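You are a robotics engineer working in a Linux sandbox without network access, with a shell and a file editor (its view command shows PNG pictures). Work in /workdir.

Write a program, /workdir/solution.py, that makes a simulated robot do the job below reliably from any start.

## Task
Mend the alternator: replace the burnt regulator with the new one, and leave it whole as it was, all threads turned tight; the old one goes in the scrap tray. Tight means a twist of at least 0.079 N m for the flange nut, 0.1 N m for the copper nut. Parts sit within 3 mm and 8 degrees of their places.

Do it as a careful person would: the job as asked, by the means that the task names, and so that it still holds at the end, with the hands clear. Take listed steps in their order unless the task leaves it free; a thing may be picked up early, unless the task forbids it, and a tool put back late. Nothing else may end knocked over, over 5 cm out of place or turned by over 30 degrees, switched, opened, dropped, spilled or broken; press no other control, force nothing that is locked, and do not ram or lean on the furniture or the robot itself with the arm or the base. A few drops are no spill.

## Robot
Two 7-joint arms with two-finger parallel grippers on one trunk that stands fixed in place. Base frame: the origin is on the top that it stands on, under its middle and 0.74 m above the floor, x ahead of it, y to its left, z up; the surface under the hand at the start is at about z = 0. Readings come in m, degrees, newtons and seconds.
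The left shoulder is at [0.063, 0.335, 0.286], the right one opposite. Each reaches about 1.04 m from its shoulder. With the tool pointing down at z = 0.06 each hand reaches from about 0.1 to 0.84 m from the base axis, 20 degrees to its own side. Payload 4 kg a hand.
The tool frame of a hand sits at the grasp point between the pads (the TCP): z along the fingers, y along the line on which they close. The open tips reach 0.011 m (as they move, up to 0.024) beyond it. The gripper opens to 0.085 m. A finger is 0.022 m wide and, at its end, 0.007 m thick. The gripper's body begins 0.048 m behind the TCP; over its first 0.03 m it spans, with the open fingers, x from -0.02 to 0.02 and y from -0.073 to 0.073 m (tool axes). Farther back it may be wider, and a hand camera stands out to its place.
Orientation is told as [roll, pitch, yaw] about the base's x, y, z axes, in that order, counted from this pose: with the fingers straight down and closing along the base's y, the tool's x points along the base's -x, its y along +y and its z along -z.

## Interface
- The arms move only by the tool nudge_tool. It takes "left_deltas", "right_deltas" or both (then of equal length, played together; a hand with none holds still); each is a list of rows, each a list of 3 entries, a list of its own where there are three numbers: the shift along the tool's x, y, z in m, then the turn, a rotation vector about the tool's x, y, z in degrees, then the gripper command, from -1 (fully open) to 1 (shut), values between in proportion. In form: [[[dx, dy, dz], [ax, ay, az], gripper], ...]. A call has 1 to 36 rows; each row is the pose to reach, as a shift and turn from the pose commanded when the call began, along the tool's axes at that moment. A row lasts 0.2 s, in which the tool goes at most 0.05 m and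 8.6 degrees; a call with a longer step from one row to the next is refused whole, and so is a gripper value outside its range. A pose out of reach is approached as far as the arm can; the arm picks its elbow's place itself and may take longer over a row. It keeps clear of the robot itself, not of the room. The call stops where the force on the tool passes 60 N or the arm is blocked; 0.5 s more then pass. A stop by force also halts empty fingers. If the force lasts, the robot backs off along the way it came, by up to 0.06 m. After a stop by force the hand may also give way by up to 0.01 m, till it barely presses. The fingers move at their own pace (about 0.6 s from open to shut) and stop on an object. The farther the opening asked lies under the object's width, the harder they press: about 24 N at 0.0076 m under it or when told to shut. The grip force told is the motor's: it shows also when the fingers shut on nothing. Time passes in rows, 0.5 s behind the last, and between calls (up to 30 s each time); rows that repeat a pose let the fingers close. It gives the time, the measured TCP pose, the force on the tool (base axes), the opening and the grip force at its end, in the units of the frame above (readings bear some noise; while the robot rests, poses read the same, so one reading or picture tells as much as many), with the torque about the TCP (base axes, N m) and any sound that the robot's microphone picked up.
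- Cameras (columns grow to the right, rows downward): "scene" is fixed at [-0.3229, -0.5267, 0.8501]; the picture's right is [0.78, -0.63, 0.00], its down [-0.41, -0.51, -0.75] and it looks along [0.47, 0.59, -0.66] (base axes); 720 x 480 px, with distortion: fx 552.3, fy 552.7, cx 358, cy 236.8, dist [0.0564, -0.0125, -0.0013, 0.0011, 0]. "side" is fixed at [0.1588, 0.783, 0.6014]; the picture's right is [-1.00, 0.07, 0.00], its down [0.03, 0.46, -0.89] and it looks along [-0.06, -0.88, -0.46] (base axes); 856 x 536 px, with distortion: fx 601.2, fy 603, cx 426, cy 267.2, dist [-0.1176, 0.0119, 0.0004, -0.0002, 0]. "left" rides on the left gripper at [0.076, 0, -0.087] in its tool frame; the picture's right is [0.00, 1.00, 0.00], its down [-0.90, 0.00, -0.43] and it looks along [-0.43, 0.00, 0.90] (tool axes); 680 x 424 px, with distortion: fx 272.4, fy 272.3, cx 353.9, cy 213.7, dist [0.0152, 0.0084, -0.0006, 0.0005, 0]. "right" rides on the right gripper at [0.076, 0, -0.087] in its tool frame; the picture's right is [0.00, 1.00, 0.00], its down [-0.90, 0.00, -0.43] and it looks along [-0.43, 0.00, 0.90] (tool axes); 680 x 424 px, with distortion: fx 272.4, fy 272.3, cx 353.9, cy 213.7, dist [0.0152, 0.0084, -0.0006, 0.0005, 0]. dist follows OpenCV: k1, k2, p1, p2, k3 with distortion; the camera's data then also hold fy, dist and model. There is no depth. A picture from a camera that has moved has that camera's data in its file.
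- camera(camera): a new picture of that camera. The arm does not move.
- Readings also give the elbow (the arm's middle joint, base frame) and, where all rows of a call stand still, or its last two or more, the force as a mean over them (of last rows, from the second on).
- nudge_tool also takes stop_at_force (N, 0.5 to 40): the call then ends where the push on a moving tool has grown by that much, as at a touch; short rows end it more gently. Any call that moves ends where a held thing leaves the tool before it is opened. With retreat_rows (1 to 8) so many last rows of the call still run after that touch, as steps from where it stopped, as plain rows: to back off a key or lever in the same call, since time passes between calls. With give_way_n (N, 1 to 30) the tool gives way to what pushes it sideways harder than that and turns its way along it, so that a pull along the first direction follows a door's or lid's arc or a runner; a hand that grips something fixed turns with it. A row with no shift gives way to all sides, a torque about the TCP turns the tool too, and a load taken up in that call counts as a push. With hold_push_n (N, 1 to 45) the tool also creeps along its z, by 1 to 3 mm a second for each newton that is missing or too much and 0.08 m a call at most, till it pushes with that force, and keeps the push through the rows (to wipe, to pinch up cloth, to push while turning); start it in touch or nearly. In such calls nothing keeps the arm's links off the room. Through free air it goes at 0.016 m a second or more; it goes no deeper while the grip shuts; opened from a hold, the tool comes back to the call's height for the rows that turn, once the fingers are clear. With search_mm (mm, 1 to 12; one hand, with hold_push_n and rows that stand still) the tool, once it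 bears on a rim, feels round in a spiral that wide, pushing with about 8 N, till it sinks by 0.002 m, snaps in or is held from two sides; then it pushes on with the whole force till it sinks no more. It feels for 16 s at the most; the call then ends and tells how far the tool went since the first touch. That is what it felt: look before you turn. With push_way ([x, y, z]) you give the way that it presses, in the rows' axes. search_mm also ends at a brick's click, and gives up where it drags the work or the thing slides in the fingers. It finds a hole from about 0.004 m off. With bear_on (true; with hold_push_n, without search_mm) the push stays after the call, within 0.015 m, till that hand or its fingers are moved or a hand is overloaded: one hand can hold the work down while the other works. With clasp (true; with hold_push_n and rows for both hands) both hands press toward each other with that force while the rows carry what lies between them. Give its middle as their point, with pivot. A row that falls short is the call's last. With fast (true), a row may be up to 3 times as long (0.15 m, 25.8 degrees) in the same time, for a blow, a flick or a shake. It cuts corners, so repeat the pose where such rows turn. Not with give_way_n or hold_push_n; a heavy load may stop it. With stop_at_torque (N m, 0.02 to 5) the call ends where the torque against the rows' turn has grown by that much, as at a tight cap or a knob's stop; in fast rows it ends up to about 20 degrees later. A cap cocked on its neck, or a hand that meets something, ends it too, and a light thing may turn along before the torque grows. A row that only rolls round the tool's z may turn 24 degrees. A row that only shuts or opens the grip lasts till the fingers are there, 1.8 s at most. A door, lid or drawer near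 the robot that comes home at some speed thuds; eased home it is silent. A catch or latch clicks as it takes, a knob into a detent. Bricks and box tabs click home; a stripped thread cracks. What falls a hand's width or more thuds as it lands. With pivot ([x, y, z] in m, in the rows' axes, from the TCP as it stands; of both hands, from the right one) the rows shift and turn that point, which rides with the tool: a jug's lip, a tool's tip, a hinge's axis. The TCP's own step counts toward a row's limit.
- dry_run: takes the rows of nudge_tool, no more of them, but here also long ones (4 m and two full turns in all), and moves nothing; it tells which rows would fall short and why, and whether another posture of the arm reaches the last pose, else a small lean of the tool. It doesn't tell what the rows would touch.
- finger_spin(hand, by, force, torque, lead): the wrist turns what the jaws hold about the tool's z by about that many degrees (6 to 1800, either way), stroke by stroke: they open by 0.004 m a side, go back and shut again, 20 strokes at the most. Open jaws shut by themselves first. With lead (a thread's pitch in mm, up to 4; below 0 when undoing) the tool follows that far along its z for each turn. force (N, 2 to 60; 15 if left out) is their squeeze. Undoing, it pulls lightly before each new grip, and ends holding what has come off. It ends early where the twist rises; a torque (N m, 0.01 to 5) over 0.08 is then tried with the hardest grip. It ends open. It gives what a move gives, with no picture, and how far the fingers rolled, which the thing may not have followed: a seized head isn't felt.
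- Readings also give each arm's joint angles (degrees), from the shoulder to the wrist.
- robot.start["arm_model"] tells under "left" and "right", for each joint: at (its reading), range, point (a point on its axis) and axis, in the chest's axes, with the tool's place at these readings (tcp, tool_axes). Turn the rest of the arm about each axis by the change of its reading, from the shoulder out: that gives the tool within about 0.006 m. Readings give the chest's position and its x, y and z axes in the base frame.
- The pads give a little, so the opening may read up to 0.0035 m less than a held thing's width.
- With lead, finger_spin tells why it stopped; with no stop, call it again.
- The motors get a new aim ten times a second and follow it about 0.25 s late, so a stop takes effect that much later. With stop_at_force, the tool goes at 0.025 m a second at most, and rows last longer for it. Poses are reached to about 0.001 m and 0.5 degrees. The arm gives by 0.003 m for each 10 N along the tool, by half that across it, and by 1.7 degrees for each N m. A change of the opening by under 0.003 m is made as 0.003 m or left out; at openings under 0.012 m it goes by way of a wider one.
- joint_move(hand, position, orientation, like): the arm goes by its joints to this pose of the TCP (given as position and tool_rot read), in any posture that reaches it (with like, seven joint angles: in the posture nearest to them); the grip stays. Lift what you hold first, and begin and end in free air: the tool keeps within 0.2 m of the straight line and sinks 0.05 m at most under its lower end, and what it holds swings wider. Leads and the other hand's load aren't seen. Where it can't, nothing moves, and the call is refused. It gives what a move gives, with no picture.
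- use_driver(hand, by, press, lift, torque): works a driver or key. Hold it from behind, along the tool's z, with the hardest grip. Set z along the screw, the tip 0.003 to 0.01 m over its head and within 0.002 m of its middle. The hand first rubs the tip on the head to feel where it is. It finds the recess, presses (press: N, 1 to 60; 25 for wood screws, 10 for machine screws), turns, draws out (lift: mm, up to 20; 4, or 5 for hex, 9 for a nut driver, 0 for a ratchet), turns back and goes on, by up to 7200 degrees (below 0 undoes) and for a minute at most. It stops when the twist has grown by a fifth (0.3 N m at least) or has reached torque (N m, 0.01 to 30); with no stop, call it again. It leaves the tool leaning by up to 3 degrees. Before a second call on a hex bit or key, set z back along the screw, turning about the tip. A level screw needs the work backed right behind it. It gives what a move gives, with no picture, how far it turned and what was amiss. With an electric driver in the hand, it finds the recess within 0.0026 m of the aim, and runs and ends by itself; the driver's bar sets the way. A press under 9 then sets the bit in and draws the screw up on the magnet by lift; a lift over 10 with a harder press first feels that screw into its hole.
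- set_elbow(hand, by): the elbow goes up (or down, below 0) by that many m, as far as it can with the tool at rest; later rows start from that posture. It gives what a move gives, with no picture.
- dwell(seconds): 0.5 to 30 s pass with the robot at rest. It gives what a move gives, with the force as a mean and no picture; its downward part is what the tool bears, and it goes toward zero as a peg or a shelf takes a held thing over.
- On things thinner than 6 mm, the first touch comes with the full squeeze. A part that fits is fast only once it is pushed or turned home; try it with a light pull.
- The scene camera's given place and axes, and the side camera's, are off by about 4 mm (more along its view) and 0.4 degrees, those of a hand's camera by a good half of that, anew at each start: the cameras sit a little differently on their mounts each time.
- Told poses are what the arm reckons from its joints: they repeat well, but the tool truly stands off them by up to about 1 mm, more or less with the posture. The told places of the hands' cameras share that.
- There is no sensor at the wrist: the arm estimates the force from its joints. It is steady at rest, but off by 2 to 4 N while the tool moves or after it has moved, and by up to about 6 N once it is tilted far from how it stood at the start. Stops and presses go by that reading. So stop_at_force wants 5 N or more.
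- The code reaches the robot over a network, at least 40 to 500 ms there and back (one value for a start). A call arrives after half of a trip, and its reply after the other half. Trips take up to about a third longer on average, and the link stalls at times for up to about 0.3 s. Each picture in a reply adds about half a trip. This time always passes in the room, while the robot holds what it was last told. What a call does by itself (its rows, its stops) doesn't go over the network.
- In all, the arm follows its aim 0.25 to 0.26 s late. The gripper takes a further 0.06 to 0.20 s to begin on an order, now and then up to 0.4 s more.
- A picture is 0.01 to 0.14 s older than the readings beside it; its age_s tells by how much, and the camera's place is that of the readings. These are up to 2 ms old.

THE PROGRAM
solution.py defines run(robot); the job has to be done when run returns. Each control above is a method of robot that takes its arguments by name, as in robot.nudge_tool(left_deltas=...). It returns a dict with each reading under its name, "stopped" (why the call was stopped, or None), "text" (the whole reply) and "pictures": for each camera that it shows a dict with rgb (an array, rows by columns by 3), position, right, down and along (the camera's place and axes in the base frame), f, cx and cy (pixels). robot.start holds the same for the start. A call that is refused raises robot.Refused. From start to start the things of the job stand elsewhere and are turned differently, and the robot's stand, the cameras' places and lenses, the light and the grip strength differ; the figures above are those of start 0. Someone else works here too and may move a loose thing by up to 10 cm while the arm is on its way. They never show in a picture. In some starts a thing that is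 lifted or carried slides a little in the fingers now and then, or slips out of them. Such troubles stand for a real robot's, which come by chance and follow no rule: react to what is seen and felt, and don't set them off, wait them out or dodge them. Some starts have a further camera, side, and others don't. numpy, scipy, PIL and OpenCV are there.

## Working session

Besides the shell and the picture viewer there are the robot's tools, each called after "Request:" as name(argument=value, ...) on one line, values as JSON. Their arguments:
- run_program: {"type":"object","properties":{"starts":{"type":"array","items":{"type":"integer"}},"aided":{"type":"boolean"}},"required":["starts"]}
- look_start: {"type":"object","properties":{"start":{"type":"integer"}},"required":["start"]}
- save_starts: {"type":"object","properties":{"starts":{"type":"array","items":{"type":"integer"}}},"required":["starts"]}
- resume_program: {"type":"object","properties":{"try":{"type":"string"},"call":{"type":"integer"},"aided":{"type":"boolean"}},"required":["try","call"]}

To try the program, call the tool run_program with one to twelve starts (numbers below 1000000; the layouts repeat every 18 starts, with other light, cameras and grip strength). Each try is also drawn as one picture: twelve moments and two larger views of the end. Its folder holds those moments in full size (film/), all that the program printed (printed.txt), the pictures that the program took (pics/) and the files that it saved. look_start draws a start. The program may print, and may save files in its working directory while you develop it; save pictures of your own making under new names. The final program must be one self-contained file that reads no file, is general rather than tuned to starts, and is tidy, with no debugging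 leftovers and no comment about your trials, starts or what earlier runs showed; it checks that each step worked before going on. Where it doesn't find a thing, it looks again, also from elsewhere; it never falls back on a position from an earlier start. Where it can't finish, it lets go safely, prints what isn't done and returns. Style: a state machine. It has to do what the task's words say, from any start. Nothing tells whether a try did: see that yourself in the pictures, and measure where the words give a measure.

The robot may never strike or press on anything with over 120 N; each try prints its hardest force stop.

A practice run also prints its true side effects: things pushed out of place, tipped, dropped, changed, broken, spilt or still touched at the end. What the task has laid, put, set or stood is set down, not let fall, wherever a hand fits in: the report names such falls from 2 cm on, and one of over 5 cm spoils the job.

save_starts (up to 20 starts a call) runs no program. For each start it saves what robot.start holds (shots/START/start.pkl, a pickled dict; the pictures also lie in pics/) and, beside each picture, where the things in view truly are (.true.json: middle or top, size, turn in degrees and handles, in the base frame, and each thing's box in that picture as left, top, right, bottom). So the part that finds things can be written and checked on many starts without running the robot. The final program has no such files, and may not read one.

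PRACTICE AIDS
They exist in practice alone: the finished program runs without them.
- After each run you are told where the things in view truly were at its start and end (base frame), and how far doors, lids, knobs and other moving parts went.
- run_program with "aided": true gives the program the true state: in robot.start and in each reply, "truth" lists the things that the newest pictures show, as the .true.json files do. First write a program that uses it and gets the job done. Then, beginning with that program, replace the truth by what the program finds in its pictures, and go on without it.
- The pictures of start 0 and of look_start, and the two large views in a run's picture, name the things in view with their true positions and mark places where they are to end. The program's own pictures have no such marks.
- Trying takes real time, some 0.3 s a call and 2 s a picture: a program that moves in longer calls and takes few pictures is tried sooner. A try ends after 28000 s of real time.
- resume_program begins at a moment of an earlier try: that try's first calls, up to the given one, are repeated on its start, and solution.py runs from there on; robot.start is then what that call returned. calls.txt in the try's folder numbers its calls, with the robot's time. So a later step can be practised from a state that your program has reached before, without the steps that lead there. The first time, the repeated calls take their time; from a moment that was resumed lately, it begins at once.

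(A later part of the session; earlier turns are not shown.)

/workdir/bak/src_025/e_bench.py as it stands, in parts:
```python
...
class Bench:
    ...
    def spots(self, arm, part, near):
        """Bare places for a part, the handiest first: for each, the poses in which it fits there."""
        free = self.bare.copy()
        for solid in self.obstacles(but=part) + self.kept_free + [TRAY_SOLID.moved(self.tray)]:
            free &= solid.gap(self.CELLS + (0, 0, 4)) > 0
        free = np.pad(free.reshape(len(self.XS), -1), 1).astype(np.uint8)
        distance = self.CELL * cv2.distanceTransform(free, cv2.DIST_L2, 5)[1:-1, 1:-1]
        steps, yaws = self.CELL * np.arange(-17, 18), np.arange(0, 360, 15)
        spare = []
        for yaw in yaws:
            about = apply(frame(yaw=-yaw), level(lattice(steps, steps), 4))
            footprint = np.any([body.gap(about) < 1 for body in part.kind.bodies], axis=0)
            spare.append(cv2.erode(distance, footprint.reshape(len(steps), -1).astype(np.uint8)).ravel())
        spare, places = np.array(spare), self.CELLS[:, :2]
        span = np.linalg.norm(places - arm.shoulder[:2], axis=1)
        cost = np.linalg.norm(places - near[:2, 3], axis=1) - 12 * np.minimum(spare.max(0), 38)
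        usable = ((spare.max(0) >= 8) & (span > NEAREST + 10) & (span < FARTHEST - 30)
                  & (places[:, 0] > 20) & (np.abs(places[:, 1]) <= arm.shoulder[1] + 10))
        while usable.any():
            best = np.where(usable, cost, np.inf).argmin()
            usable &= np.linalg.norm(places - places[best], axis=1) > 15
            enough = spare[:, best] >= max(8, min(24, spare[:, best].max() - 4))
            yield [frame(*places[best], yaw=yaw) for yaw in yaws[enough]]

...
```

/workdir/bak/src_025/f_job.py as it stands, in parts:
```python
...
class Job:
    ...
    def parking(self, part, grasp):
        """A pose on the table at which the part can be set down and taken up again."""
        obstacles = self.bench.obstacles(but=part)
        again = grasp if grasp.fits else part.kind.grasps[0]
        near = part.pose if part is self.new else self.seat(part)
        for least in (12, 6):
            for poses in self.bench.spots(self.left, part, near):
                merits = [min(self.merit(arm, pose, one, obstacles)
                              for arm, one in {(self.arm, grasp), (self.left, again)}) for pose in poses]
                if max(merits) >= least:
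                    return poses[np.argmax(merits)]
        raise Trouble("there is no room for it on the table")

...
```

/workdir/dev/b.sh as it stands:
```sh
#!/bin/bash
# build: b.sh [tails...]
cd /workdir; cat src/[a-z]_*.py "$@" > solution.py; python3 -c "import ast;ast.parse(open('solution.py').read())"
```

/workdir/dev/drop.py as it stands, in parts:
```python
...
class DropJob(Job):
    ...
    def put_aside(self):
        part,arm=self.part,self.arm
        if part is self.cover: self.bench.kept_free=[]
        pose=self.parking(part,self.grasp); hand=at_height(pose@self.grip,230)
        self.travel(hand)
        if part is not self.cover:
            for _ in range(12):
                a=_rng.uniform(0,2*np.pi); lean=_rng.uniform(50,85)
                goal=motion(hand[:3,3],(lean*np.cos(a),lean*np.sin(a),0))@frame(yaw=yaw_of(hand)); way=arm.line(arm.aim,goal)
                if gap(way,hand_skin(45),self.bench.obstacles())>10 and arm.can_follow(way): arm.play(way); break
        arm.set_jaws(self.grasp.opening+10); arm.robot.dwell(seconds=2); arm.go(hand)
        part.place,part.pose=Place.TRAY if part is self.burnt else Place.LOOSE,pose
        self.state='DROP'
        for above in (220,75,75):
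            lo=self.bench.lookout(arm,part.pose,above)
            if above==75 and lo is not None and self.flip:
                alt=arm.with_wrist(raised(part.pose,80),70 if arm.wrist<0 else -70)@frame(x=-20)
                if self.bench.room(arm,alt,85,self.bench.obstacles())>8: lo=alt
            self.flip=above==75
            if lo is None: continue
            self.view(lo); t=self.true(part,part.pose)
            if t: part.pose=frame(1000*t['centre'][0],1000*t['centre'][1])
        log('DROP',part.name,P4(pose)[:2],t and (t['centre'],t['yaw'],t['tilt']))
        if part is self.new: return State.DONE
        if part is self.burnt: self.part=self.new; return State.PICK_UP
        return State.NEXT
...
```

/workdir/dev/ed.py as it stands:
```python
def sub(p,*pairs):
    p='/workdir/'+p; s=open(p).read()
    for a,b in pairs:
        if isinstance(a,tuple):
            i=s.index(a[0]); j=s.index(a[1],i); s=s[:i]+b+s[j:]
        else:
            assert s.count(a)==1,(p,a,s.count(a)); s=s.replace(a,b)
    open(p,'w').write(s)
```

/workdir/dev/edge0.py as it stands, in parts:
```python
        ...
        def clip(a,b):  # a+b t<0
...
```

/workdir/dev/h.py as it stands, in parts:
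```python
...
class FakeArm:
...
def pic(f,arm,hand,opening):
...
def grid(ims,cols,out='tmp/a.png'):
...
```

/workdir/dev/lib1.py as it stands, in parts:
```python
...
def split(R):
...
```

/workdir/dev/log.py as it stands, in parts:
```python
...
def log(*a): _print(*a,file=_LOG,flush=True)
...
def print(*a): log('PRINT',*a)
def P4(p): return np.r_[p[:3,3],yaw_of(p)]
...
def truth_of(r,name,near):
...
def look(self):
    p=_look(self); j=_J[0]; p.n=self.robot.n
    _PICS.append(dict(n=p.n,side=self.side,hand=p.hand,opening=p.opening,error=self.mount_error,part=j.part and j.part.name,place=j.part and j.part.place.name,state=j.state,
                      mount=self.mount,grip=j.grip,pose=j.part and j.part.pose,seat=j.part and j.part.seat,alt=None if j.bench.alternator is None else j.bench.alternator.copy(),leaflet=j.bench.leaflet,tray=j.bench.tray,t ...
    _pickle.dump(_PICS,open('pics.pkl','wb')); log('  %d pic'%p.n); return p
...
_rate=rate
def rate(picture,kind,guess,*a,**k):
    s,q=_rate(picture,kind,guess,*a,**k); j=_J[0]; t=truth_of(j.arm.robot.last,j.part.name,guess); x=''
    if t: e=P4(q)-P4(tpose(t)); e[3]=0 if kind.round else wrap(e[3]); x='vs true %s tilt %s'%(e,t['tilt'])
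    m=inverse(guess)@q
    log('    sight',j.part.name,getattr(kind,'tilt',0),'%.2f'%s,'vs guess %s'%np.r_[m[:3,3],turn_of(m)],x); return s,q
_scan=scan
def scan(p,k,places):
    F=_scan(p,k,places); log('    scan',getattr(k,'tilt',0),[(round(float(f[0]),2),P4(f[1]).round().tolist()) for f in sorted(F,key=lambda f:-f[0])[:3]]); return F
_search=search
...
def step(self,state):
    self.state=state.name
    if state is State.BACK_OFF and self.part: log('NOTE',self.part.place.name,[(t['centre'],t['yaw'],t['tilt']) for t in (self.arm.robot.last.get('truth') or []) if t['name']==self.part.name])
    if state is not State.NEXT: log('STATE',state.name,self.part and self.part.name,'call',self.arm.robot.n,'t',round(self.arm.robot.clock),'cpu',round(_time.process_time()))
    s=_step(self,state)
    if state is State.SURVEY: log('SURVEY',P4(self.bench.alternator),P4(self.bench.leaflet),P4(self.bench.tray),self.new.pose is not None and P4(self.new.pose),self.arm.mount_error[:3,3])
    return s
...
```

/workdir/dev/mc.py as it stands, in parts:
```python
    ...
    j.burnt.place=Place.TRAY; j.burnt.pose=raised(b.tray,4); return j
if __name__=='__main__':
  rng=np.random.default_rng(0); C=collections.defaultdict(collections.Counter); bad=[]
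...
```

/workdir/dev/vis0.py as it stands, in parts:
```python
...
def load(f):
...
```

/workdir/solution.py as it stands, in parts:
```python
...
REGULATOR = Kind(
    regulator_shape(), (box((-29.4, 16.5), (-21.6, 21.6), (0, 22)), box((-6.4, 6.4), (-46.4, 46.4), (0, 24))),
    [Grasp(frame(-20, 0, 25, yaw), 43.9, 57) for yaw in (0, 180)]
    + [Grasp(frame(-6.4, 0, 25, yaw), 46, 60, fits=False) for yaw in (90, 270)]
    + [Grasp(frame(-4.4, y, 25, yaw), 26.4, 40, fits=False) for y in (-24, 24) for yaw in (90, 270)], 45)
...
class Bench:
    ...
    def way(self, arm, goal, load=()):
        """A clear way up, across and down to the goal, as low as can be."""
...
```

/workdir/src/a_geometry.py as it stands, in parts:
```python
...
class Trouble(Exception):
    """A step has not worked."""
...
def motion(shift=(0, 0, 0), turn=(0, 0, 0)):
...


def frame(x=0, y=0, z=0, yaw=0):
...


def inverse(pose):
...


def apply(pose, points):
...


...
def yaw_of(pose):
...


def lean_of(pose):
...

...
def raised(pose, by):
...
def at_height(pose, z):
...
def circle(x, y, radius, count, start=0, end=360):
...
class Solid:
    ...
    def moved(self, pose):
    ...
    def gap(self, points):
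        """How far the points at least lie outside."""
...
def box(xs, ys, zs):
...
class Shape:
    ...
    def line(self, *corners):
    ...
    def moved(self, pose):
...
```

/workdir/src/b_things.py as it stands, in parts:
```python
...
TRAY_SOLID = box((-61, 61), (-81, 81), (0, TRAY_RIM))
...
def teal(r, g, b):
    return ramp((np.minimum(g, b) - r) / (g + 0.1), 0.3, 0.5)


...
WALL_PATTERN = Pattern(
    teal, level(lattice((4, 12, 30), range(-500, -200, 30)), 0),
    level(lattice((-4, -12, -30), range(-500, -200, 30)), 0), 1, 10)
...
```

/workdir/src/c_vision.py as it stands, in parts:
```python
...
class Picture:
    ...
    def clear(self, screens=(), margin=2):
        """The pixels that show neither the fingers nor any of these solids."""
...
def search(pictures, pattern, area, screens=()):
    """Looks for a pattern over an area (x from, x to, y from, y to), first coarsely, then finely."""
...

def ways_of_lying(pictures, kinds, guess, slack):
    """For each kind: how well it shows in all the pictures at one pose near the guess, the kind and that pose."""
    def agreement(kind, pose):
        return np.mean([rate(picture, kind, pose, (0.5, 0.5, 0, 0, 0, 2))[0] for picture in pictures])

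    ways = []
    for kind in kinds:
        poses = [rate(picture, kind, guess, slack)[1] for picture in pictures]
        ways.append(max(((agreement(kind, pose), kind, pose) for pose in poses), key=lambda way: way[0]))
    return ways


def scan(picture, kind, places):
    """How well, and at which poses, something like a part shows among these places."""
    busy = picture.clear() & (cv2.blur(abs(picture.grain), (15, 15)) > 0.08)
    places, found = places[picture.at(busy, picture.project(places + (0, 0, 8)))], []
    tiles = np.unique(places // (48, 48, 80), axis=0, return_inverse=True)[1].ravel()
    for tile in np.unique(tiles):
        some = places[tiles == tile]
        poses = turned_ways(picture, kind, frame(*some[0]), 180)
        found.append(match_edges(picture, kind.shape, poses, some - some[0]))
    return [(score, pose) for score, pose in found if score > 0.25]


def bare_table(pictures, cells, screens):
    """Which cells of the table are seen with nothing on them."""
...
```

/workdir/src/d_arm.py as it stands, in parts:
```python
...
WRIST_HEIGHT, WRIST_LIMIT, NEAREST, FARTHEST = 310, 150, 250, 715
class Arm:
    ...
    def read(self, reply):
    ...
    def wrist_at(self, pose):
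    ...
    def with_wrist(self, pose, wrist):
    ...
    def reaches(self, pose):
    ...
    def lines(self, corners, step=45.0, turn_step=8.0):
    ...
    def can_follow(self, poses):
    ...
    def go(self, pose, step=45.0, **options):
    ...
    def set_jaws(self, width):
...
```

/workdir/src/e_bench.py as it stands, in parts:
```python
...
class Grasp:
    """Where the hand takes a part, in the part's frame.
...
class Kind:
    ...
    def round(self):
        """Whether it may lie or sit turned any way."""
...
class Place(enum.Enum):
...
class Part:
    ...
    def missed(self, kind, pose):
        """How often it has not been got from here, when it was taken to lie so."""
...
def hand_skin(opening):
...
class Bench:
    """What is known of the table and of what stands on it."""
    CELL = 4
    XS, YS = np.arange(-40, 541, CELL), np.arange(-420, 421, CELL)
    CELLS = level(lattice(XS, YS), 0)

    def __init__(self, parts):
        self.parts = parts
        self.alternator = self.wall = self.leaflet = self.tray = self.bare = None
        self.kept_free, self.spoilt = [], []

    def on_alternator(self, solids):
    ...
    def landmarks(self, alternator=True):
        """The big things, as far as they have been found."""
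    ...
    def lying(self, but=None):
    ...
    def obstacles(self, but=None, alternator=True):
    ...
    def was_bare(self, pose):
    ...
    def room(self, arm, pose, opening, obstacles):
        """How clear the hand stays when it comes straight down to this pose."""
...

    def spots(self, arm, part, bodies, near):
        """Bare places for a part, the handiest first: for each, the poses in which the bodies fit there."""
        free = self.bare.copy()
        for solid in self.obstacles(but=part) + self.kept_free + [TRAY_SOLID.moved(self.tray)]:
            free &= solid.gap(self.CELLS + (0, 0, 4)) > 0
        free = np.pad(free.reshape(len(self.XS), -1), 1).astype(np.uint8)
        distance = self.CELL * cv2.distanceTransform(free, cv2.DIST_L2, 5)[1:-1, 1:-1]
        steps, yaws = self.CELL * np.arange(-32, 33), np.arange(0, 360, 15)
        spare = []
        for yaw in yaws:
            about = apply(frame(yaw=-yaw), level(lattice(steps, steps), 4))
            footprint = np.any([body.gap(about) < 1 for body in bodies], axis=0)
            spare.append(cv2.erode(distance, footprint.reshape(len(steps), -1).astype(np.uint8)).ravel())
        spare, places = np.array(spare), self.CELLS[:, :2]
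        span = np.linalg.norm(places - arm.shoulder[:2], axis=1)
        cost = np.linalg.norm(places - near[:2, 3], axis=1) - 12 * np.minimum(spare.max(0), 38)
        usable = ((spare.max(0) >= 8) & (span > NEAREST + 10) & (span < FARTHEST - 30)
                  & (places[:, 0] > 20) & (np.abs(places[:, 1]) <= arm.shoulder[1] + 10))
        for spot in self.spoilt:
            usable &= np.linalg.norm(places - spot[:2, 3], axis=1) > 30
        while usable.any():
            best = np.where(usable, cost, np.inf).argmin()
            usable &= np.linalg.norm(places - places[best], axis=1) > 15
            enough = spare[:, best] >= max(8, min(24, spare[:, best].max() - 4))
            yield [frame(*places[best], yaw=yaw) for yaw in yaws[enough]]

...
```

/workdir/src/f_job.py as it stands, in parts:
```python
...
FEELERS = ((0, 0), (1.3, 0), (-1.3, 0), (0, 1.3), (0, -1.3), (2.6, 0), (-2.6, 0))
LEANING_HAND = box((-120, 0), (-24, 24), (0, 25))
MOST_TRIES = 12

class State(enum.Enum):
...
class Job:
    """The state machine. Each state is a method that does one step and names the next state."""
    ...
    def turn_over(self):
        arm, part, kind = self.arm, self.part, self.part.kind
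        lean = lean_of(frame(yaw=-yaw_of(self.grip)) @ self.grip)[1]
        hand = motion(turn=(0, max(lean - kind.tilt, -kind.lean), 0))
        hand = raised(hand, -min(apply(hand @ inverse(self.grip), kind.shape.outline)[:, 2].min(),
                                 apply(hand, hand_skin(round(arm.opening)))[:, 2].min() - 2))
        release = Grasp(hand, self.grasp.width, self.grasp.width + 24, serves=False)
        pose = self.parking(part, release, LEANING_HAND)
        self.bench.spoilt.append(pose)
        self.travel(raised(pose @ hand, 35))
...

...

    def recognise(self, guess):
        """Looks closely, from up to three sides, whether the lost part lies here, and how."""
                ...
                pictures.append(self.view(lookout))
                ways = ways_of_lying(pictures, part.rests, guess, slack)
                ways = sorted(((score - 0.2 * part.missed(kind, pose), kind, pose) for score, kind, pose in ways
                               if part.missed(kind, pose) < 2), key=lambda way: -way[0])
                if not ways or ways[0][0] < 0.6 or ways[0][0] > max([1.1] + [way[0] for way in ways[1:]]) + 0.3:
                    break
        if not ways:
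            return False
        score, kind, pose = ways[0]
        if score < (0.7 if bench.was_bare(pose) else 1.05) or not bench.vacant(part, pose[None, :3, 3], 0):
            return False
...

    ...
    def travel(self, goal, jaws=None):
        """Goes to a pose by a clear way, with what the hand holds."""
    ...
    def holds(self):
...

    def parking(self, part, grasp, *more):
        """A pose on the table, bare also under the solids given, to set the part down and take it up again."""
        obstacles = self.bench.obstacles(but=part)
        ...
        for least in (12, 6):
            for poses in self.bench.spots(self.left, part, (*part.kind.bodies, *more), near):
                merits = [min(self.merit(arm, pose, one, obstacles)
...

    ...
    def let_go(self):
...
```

View /workdir/tmp/a.png

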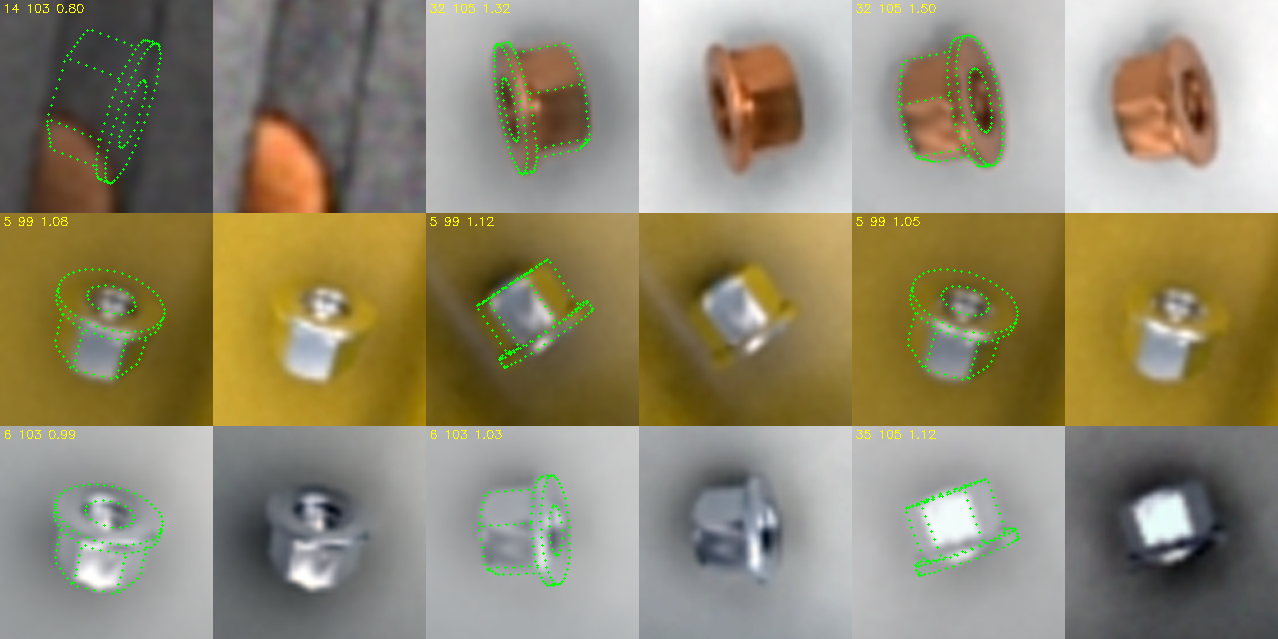

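```bash
cd /workdir; python3 - <<'EOF'
import sys; sys.path.insert(0,'dev')
from ed import sub
sub('src/f_job.py',
("""                ways = ways_of_lying(pictures, part.rests, guess, slack)
                ways = sorted(((score - 0.2 * part.missed(kind, pose), kind, pose) for score, kind, pose in ways
                               if part.missed(kind, pose) < 2), key=lambda way: -way[0])
                if not ways or ways[0][0] < 0.6 or ways[0][0] > max([1.1] + [way[0] for way in ways[1:]]) + 0.3:
                    break
        if not ways:
            return False
        score, kind, pose = ways[0]
        if score < (0.7 if bench.was_bare(pose) else 1.05) or""",
"""                ways = self.likely_rests(pictures, guess, slack)
                if not ways or ways[0][0] < 0.7 or ways[0][0] > max([1.1] + [way[0] for way in ways[1:]]) + 0.25:
                    break
        if not ways:
            return False
        score, kind, pose = ways[0]
        if score < (0.85 if bench.was_bare(pose) else 1.15) or"""),
("    def recognise(self",'''    def likely_rests(self, pictures, guess, slack):
        """Score, kind and pose for each way the part may lie, the best first. Lying on a side shows faintly."""
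        part, ways = self.part, []
        for kind in part.rests:
            score, pose = rate_in_all(pictures, kind, guess, slack)
            if part.missed(kind, pose) < 2:
                ways.append((score + 0.2 * bool(kind.tilt and not kind.round) - 0.2 * part.missed(kind, pose), kind, pose))
        return sorted(ways, key=lambda way: -way[0])

    def recognise(self'''))
sub('src/c_vision.py',
(("def ways_of_lying","def scan("),
'''def rate_in_all(pictures, kind, guess, slack):
    """Of the poses that the single pictures suggest, the one on which they agree best, with its score."""
    poses = [rate(picture, kind, guess, slack)[1] for picture in pictures]
    scores = [np.mean([rate(picture, kind, pose, (0.5, 0.5, 0, 0, 0, 2))[0] for picture in pictures])
              for pose in poses]
    return max(scores), poses[np.argmax(scores)]


'''))
sub('dev/log.py',
("def rate(picture,kind,guess,*a,**k):\n    s,q=_rate(picture,kind,guess,*a,**k); j=_J[0];","def rate(picture,kind,guess,*a,**k):\n    s,q=_rate(picture,kind,guess,*a,**k); j=_J[0]\n    if j.state=='SEARCH': return s,q\n   "),
("_scan=scan","""_lr=Job.likely_rests
def likely_rests(self,pictures,guess,slack):
    W=_lr(self,pictures,guess,slack); t=truth_of(self.arm.robot.last,self.part.name,guess)
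    log('    rests',len(pictures),[(k.tilt,round(float(s),2),P4(q).round().tolist()) for s,k,q in W],'bare',self.bench.was_bare(guess),'true',t and ([round(1000*c) for c in t['centre']],t['tilt'])); return W
Job.likely_rests=likely_rests
_lp=Job.likely_places
def likely_places(self,pictures):
    L=_lp(self,pictures); ts=[([round(1000*c) for c in t['centre']],t['tilt']) for t in self.arm.robot.last.get('truth') or [] if t['name']==self.part.name]
    log('    places',[l[:3,3].round().tolist() for l in L],'true',ts); return L
Job.likely_places=likely_places
_scan=scan"""),
("    F=_scan(p,k,places); log('    scan',getattr(k,'tilt',0),[(round(float(f[0]),2),P4(f[1]).round().tolist()) for f in sorted(F,key=lambda f:-f[0])[:3]]); return F","    return _scan(p,k,places)"),
("log('STATE',state.name,self.part and self.part.name,","log('STATE',state.name,self.part and self.part.name,self.part and self.part.kind.tilt,"),
("mount=self.mount,grip","tilt=j.part and j.part.kind.tilt,mount=self.mount,grip"))
EOF
cat > dev/tip.py <<'EOF'


# dev: let each part fall once with a lean, then leave it to the program
_rng=np.random.default_rng()
class TipJob(Job):
    done=set()
    def tip(self):
        part,arm=self.part,self.arm; self.done.add(part)
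        hand=motion((0,0,85 if part.rests[0] is REGULATOR else _rng.uniform(60,90)),(0,-_rng.uniform(75,90),0))
        for _ in range(4):
            pose=self.parking(part,Grasp(hand,self.grasp.width,self.grasp.width+24,False),LEANING_HAND)
            try: self.travel(raised(pose@hand,20)); break
            except Trouble as e:
                log('NOTE tip',e); self.bench.spoilt.append(pose)
                if not self.holds(): raise
        else: raise Trouble('no tip')
        self.bench.spoilt.clear()
        arm.go(pose@hand); arm.set_jaws(self.grasp.width+24); arm.robot.dwell(seconds=1.5)
        t=truth_of(arm.robot.last,part.name,pose); log('TIP',part.name,P4(pose),t and (t['centre'],t['tilt']))
        part.pose,part.place=pose,Place.UNKNOWN; self.let_go(); return State.SEARCH
    def wants(self): return self.part not in self.done and self.part is not self.cover and self.arm is self.left
    def put_aside(self): return self.tip() if self.wants() else Job.put_aside(self)
    def scrap(self): return self.tip() if self.wants() else Job.scrap(self)
    def fit(self): return self.tip() if self.wants() else Job.fit(self)
DevJob=TipJob
EOF
dev/b.sh dev/log.py dev/tip.py; python3 - <<'EOF'
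exec(open('/workdir/dev/h.py').read())
import re
class R:
    start=pickle.load(open('shots/0/start.pkl','rb')); Refused=ValueError
    def dry_run(s,**k): return {'every row is in reach':1}
for run in sorted(glob.glob('runs/024_*'))[:12]:
    D=pickle.load(open(run+'/pics.pkl','rb')); fs=sorted(f for f in glob.glob(run+'/pics/*.png') if not os.path.basename(f).startswith('000'))
    a=FakeArm(); a.mount=D[0]['mount']; a.mount_error=D[9]['error']
    P=[pic(f,a,d['hand'],d['opening']) for d,f in zip(D[:4],fs)]
    j=Job(R()); j.arm=j.left; b=j.bench; d=D[9]; b.alternator,b.leaflet=d['alt'],d['leaflet']
    b.wall,s=search(P,WALL_PATTERN,(450,800,-5,5),b.landmarks()); b.tray=d['tray']
    m=re.search(r'^SURVEY \[.*?\] \[.*?\] \[.*?\] \[(.*?)\]',open(run+'/log.txt').read(),re.M); j.new.pose=frame(*map(float,m[1].split())); j.new.place=Place.LOOSE
    b.bare=bare_table(P,b.CELLS,b.landmarks())
    todo=list(j.layers)
    for d in D:
        if d['state']=='PUT_ASIDE' and todo and d['part']==todo[0].name: p=todo.pop(0); p.pose=d['pose']; p.place=Place.LOOSE
    out=[]
    for part,k in((j.layers[0],1),(j.new,1)):
        part.kind=kind=part.rests[k]; g=kind.grasps[0]; lean=lean_of(frame(yaw=-yaw_of(g.pose))@g.pose)[1]
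        hand=motion(turn=(0,max(lean-kind.tilt,-kind.lean),0)); lows=apply(hand@inverse(g.pose),kind.shape.outline)[:,2].min(),apply(hand,hand_skin(round(g.width)))[:,2].min()-2
        hand=raised(hand,-min(lows)); t0=time.time()
        try: q=j.parking(part,Grasp(hand,g.width,g.width+24,False),LEANING_HAND); out.append((q[:2,3].tolist(),round(j.left.wrist_at(q@hand)),np.round(lows).tolist(),round(time.time()-t0,1)))
        except Trouble as e: out.append(str(e))
    print(run[9:],'wall',round(b.wall[0,3]-b.alternator[0,3]),round(float(s),2),out)
EOF
```

```text
start10 wall 445 0.6 [([268.0, -312.0], -78, [-19.0, -22.0], 1.2), ([88.0, -172.0], 87, [-49.0, -38.0], 0.2)]
start15 wall 445 0.6 [([264.0, -264.0], -94, [-19.0, -22.0], 0.2), ([104.0, -208.0], 70, [-49.0, -38.0], 1.2)]
start81 wall 443 0.59 ['there is no room for it on the table', 'there is no room for it on the table']
start82 wall 445 0.56 ['there is no room for it on the table', 'there is no room for it on the table']
start83 wall 444 0.6 [([332.0, -228.0], -26, [-19.0, -22.0], 0.2), 'there is no room for it on the table']
start84 wall 445 0.59 [([508.0, 300.0], -41, [-19.0, -22.0], 0.3), 'there is no room for it on the table']
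start85 wall 443 0.59 ['there is no room for it on the table', 'there is no room for it on the table']
start86 wall 444 0.59 ['there is no room for it on the table', ([320.0, -8.0], 142, [-49.0, -38.0], 0.7)]
start87 wall 442 0.6 [([252.0, -268.0], -93, [-19.0, -22.0], 0.2), 'there is no room for it on the table']
start88 wall 443 0.6 ['there is no room for it on the table', 'there is no room for it on the table']
start89 wall 443 0.5 [([516.0, 308.0], -42, [-19.0, -22.0], 0.6), 'there is no room for it on the table']
start90 wall 442 0.59 ['there is no room for it on the table', 'there is no room for it on the table']
```

```bash
cd /workdir; cat > dev/room.py <<'EOF'
exec(open('/workdir/dev/h.py').read())
import re
class R:
    start=pickle.load(open('shots/0/start.pkl','rb')); Refused=ValueError
    def dry_run(s,**k): return {'every row is in reach':1}
def job_of(run):
    D=pickle.load(open(run+'/pics.pkl','rb')); fs=sorted(f for f in glob.glob(run+'/pics/*.png') if not os.path.basename(f).startswith('000'))
    a=FakeArm(); a.mount=D[0]['mount']; a.mount_error=D[9]['error']
    P=[pic(f,a,d['hand'],d['opening']) for d,f in zip(D[:4],fs)]
    j=Job(R()); j.arm=j.left; j.use=lambda a:setattr(j,'arm',a); b=j.bench; d=D[9]; b.alternator,b.leaflet=d['alt'],d['leaflet']
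    b.wall,j.ws=search(P,WALL_PATTERN,(450,800,-5,5),b.landmarks()); b.tray=d['tray']
    m=re.search(r'^SURVEY \[.*?\] \[.*?\] \[.*?\] \[(.*?)\]',open(run+'/log.txt').read(),re.M); j.new.pose=frame(*map(float,m[1].split())); j.new.place=Place.LOOSE
    b.bare=bare_table(P,b.CELLS,b.landmarks())
    for body in b.lying(): b.bare|=body.gap(b.CELLS)<8
    todo=list(j.layers)
    for d in D:
        if d['state']=='PUT_ASIDE' and todo and d['part']==todo[0].name: p=todo.pop(0); p.pose=d['pose']; p.place=Place.LOOSE
    j.burnt.place=Place.TRAY; j.burnt.pose=raised(b.tray,4); j.P=P
    return j
def draw(j,extra=(),sc=2.2,txt=''):
    b=j.bench; X0,Y0=660,520; H,W=int(760/sc),int(1000/sc); M=np.zeros((H,W,3),np.uint8)
    uv=lambda p:np.c_[(Y0-p[:,1])/sc,(X0-p[:,0])/sc].round().astype(np.int32)
    for u in uv(b.CELLS[b.bare]): cv2.circle(M,tuple(map(int,u)),1,(120,120,120),-1)
    for s in b.obstacles(): cv2.polylines(M,[cv2.convexHull(uv(s.corners))],True,(0,200,255))
    for P in extra: cv2.polylines(M,[cv2.convexHull(uv(P))],True,(0,255,0))
    cv2.putText(M,txt,(3,12),0,.4,(0,255,255)); return M
if __name__=='__main__':
    ims=[]
    for run in sorted(glob.glob('runs/024_*'))[2:11]:
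        j=job_of(run); ims.append(draw(j,txt=run[9:]+' %.2f'%j.ws))
    grid(ims,3)
EOF
sed -i 's|/ (g + 0.1), 0.3, 0.5)|/ (g + 0.1), 0.2, 0.35)|' src/b_things.py; python3 dev/room.py
```

```text
(no output)
```

View /workdir/tmp/a.png

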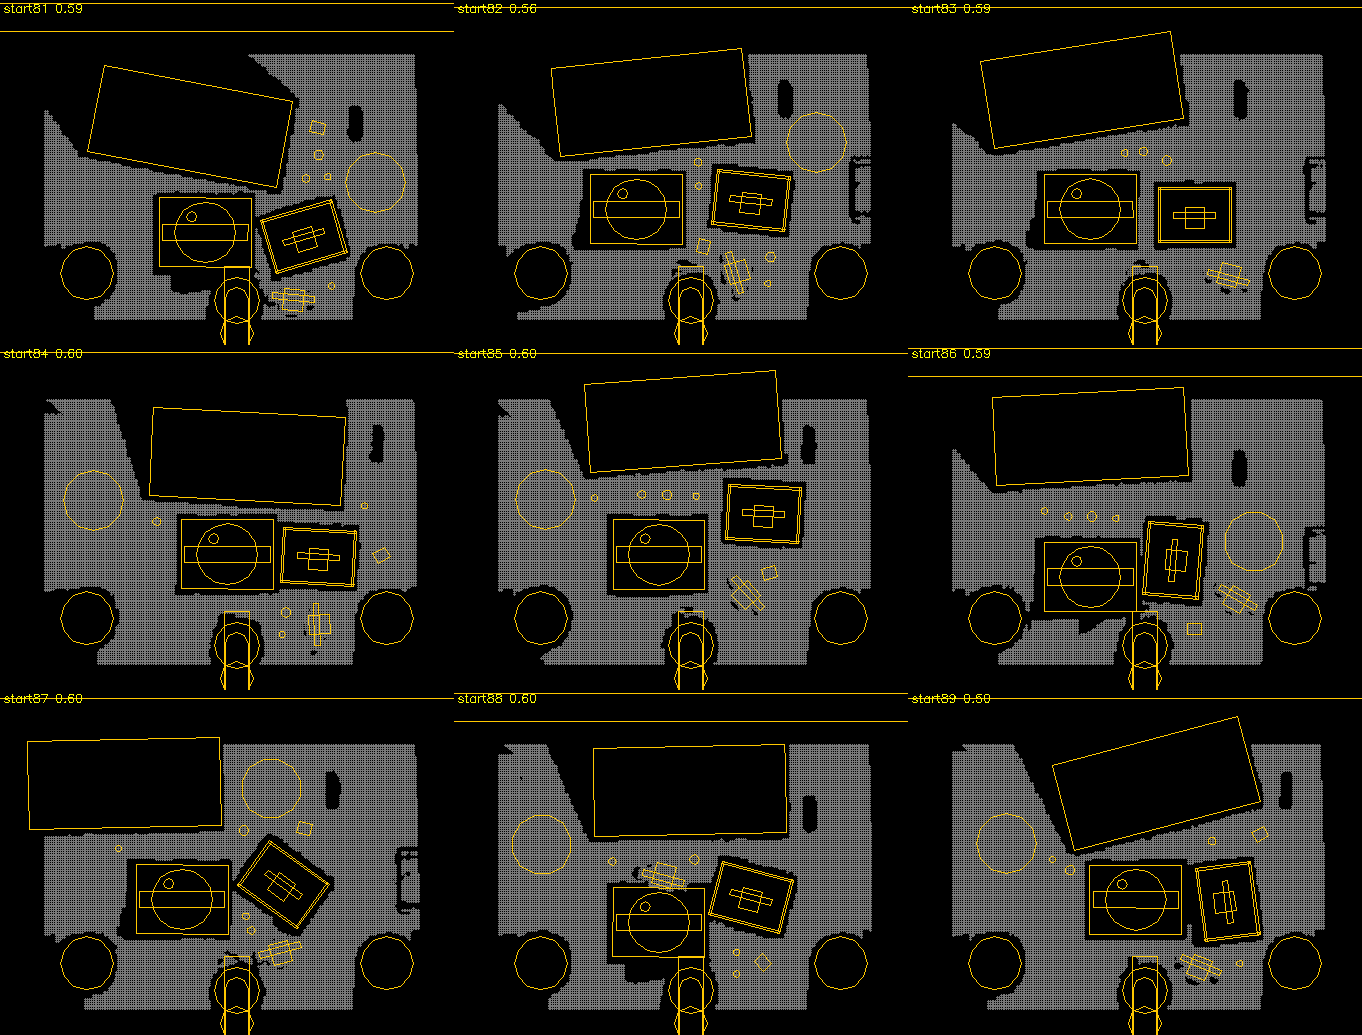

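```bash
cd /workdir; sed -i 's/range(-500, -200, 30)/range(-380, -200, 20)/' src/b_things.py; cat > dev/room2.py <<'EOF'
__name__='x'; exec(open('/workdir/dev/room.py').read())
ims=[]
for run in sorted(glob.glob('runs/024_*'))[2:11]:
    j=job_of(run); b=j.bench; part=j.layers[0] if sys.argv[1]=='nut' else j.new; part.kind=kind=part.rests[1]; g=kind.grasps[0]; lean=lean_of(frame(yaw=-yaw_of(g.pose))@g.pose)[1]
    hand=motion(turn=(0,max(lean-kind.tilt,-kind.lean),0)); hand=raised(hand,-min(apply(hand@inverse(g.pose),kind.shape.outline)[:,2].min(),apply(hand,hand_skin(round(g.width)))[:,2].min()-2))
    obs=b.obstacles(but=part); free=b.bare.copy()
    for s in obs+[TRAY_SOLID.moved(b.tray)]: free&=s.gap(b.CELLS+(0,0,4))>0
    dist=4*cv2.distanceTransform(np.pad(free.reshape(len(b.XS),-1),1).astype(np.uint8),cv2.DIST_L2,5)[1:-1,1:-1]
    skin=hand_skin(round(g.width+24)); low=apply(hand,skin); low=low[low[:,2]<25]; M=draw(j,txt=run[9:]+' %.2f'%j.ws); n=collections.Counter(); t0=time.time()
    for i in range(0,len(b.XS),4):
      for k in range(0,len(b.YS),4):
        if dist[i,k]<(22 if sys.argv[1]=='nut' else 52): continue
        for arm,col in((j.left,(0,255,0)),(j.right,(255,100,0))):
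          if not arm.reaches(arm.with_wrist(frame(b.XS[i],b.YS[k],26),0)): continue
          for yaw in range(0,360,15):
            q=frame(b.XS[i],b.YS[k],0,yaw); h=q@hand
            if not arm.reaches(h): continue
            ix=np.round((apply(q,low)[:,:2]-(b.XS[0],b.YS[0]))/4).astype(int)
            if (ix<0).any() or (ix>=dist.shape).any() or dist[ix[:,0],ix[:,1]].min()<4: continue
            if gap([h],skin,obs)>=8 and b.room(arm,h,g.width+24,obs)>=8:
                n[arm.side]+=1; u=np.array([520-b.YS[k],660-b.XS[i]])/2.2; w=u+8*np.array([q[1,0],q[0,0]]); cv2.line(M,tuple(u.astype(int).tolist()),tuple(w.astype(int).tolist()),col)
    print(run[9:],dict(n),round(time.time()-t0)); ims.append(M)
grid(ims,3)
EOF
python3 dev/room2.py reg; python3 dev/room2.py nut
```

```text
start81 {'right': 38} 0
start82 {} 0
start83 {'left': 138, 'right': 252} 2
start84 {'right': 75} 1
start85 {'left': 23, 'right': 3} 0
start86 {'right': 42, 'left': 3} 0
start87 {'left': 89, 'right': 127} 1
start88 {'left': 16, 'right': 9} 0
start89 {'right': 71} 1
start81 {'right': 57} 0
start82 {'right': 7} 0
start83 {'right': 324, 'left': 156} 2
start84 {'right': 119} 1
start85 {'right': 6, 'left': 11} 1
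start86 {'right': 89, 'left': 7} 1
start87 {'left': 84, 'right': 208} 2
start88 {'left': 15, 'right': 17} 1
start89 {'right': 124, 'left': 5} 1
```

View /workdir/tmp/a.png

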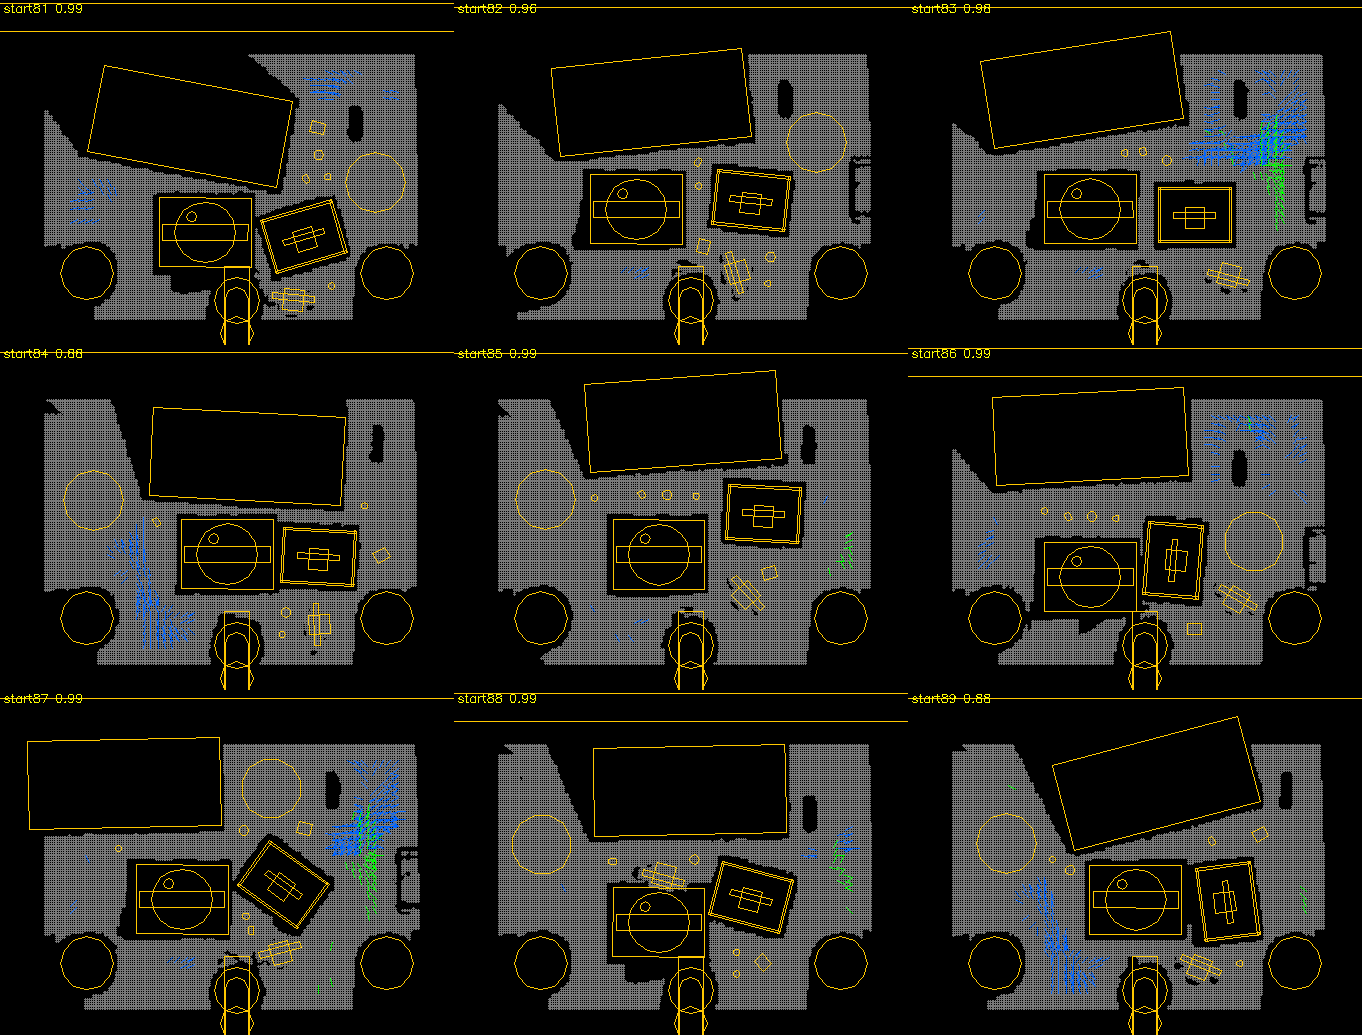

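```bash
cd /workdir; sed -i 's/XS, YS = np.arange(-40, 541, CELL), np.arange(-420, 421, CELL)/XS, YS = np.arange(-40, 621, CELL), np.arange(-420, 521, CELL)/' src/e_bench.py; python3 - <<'EOF'
import sys; sys.path.insert(0,'/workdir/dev')
from ed import sub
sub('dev/room2.py',
("    obs=b.obstacles(but=part)","    if sys.argv[1]=='nut':\n        for q in (j.new,j.cover,j.layers[-1]): q.place=Place.SEAT\n    obs=b.obstacles(but=part)"),
("for arm,col in((j.left,(0,255,0)),(j.right,(255,100,0))):","for arm,col in((j.left,(0,255,0)),):"),
("if not arm.reaches(arm.with_wrist(frame(b.XS[i],b.YS[k],26),0)): continue","if not any(a.reaches(a.with_wrist(frame(b.XS[i],b.YS[k],26),0)) for a in (j.left,j.right)): continue"),
("[2:11]","[:12]"),("grid(ims,3)","grid(ims[2:11],3)"))
EOF
python3 dev/room2.py nut | tr '\n' ';'; echo; python3 dev/room2.py reg | tr '\n' ';'
```

```text
start10 {'left': 465} 1;start15 {'left': 947} 4;start81 {'left': 273} 1;start82 {'left': 420} 1;start83 {'left': 552} 2;start84 {'left': 707} 2;start85 {'left': 909} 3;start86 {'left': 799} 3;start87 {'left': 958} 3;start88 {'left': 766} 2;start89 {'left': 668} 2;start90 {'left': 648} 2;
start10 {'left': 352} 1;start15 {'left': 410} 1;start81 {'left': 156} 0;start82 {'left': 159} 0;start83 {'left': 452} 2;start84 {'left': 66} 1;start85 {'left': 53} 1;start86 {'left': 259} 1;start87 {'left': 415} 2;start88 {'left': 55} 0;start89 {'left': 58} 1;start90 {'left': 42} 0;
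```

View /workdir/tmp/a.png

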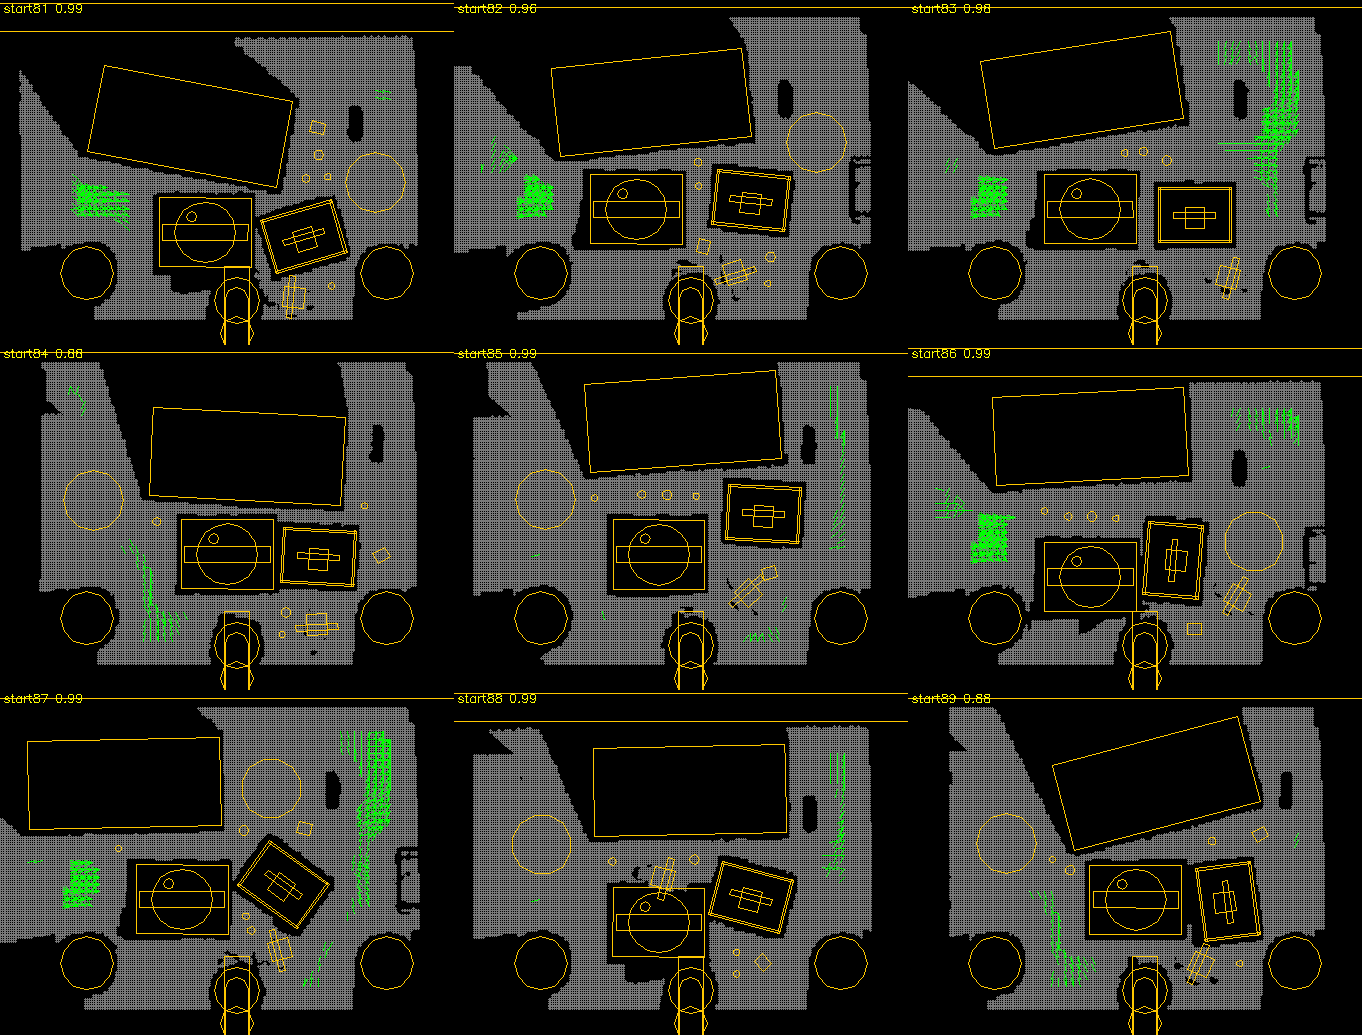

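```bash
cd /workdir; python3 - <<'EOF'
import sys; sys.path.insert(0,'dev')
from ed import sub
sub('src/e_bench.py',
(("    def spots(self","        spare = []"),
'''    def elbow_room(self, part):
        """For each cell, how far the bare table goes on about it when the part is away."""
        free = self.bare.copy()
        for solid in self.obstacles(but=part) + self.kept_free + [TRAY_SOLID.moved(self.tray)]:
            free &= solid.gap(self.CELLS + (0, 0, 4)) > 0
        for spot in self.spoilt:
            free &= np.linalg.norm(self.CELLS - spot[:3, 3], axis=1) > 10
        free = np.pad(free.reshape(len(self.XS), -1), 1).astype(np.uint8)
        return self.CELL * cv2.distanceTransform(free, cv2.DIST_L2, 5)[1:-1, 1:-1]

    def turning_spots(self, arms, part, release):
        """Poses on the table at which the first of the arms can let go of the part in this way, the best first."""
        distance, obstacles = self.elbow_room(part), self.obstacles(but=part)
        skin = apply(release.pose, hand_skin(round(release.opening)))
        low, spare = skin[skin[:, 2] < 25], distance.ravel() - part.kind.shape.radius
        spans = np.array([np.linalg.norm(self.CELLS[:, :2] - arm.shoulder[:2], axis=1) for arm in arms])
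        in_reach = np.minimum(np.minimum(spans - NEAREST, FARTHEST - spans), 40)
        worth = np.minimum(spare, 35) + np.maximum(in_reach[0], in_reach[1] - 20)
        usable = (spare >= 5) & (in_reach.max(0) > 15) & (self.CELLS[:, :2] % (4 * self.CELL) == 0).all(1)
        for place in self.CELLS[usable][np.argsort(-worth[usable])]:
            poses = [frame(*place, yaw) for yaw in range(0, 360, 15)]
            for pose in sorted(poses, key=lambda pose: abs(abs(arms[0].wrist_at(pose)) - 50)):
                cells = ((apply(pose, low) - self.CELLS[0])[:, :2] / self.CELL).round().astype(int)
                if (distance[tuple(np.clip(cells, 0, np.array(distance.shape) - 1).T)].min() > 0
                        and self.room(arms[0], pose @ release.pose, release.opening, obstacles) >= 8):
                    yield pose

    def spots(self, arm, part, near):
        """Bare places for a part, the handiest first: for each, the poses in which it fits there."""
        distance = self.elbow_room(part)
        steps, yaws = self.CELL * np.arange(-17, 18), np.arange(0, 360, 15)
'''),
("for body in bodies], axis=0)\n            spare","for body in part.kind.bodies], axis=0)\n            spare"),
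("""        for spot in self.spoilt:
            usable &= np.linalg.norm(places - spot[:2, 3], axis=1) > 30
""",""))
sub('src/f_job.py',
("LEANING_HAND = box((-120, 0), (-24, 24), (0, 25))\n",""),
("""        pose = self.parking(part, release, LEANING_HAND)
""","""        pose = self.turning_spot(release)
"""),
('''    def parking(self, part, grasp, *more):
        """A pose on the table, bare also under the solids given, to set the part down and take it up again."""''',
'''    def turning_spot(self, release):
        arm = self.left
        for pose in itertools.islice(self.bench.turning_spots((arm, self.right), self.part, release), 150):
            if arm.can_follow(arm.lines([arm.aim, at_height(arm.aim, 200), raised(pose @ release.pose, 170),
                                         pose @ release.pose])):
                return pose
        raise Trouble("there is no room to turn it over")

    def parking(self, part, grasp):
        """A pose on the table at which the part can be set down and taken up again."""'''),
("self.bench.spots(self.left, part, (*part.kind.bodies, *more), near)","self.bench.spots(self.left, part, near)"))
sub('dev/tip.py',("self.parking(part,Grasp(hand,self.grasp.width,self.grasp.width+24,False),LEANING_HAND)","self.turning_spot(Grasp(hand,self.grasp.width,self.grasp.width+24,False))"),
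("        for _ in range(4):","        self.bench.kept_free=[]\n        for _ in range(4):"))
EOF
cat > dev/room3.py <<'EOF'
__name__='x'; exec(open('/workdir/dev/room.py').read())
for run in sorted(glob.glob('runs/024_*')):
    j=job_of(run); b=j.bench; out=[]
    for part,k in((j.new,1),(j.layers[-1],2),(j.layers[0],1)):
        if part is j.layers[0]:
            for q in (j.new,j.cover,j.layers[-1]): q.place=Place.SEAT
        j.part=part; part.kind=kind=part.rests[k]; g=kind.grasps[0]; lean=lean_of(frame(yaw=-yaw_of(g.pose))@g.pose)[1]
        hand=motion(turn=(0,max(lean-kind.tilt,-kind.lean),0)); hand=raised(hand,-min(apply(hand@inverse(g.pose),kind.shape.outline)[:,2].min(),apply(hand,hand_skin(round(g.width)))[:,2].min()-2)); t0=time.time()
        try: q=j.turning_spot(Grasp(hand,g.width,g.width+24,False)); out.append((q[:2,3].tolist(),round(j.left.wrist_at(q@hand)),round(time.time()-t0,1)))
        except Trouble as e: out.append(str(e))
        part.kind=part.rests[0]
    print(run[9:],out)
EOF
python3 dev/room3.py; dev/b.sh dev/log.py dev/tip.py
```

```text
start10 [([336.0, 432.0], -50, 0.1), ([352.0, 416.0], -61, 0.1), ([16.0, -208.0], 65, 0.1)]
start15 [([336.0, -272.0], 50, 0.1), ([16.0, -176.0], 65, 0.1), ([528.0, -48.0], 54, 0.1)]
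start81 [([224.0, 304.0], -66, 0.1), ([464.0, -192.0], 67, 0.1), ([464.0, -192.0], 67, 0.1)]
start82 [([336.0, 448.0], -53, 0.1), ([368.0, 464.0], -54, 0.1), ([352.0, 432.0], -49, 0.1)]
start83 [([336.0, -272.0], 50, 0.1), ([352.0, 464.0], -55, 0.1), ([320.0, -192.0], -41, 0.1)]
start84 [([560.0, 352.0], 27, 0.1), ([560.0, 336.0], -31, 0.1), ([576.0, 336.0], -31, 0.1)]
start85 [([240.0, -320.0], 30, 0.1), ([16.0, -192.0], 65, 0.1), ([80.0, -208.0], -62, 0.1)]
start86 [([336.0, 448.0], -53, 0.1), ([16.0, -192.0], 65, 0.1), ([32.0, -112.0], 109, 0.1)]
start87 [([336.0, -272.0], 50, 0.1), ([16.0, -176.0], 65, 0.1), ([576.0, -96.0], 55, 0.1)]
start88 [([272.0, -304.0], -33, 0.1), ([64.0, -176.0], 90, 0.1), ([16.0, -208.0], 65, 0.1)]
start89 [([48.0, 176.0], 64, 0.2), ([512.0, 336.0], -31, 0.1), ([352.0, 256.0], -61, 0.1)]
start90 [([496.0, -304.0], 55, 0.2), ([256.0, -336.0], -16, 0.3), ([448.0, 432.0], 45, 0.1)]
```

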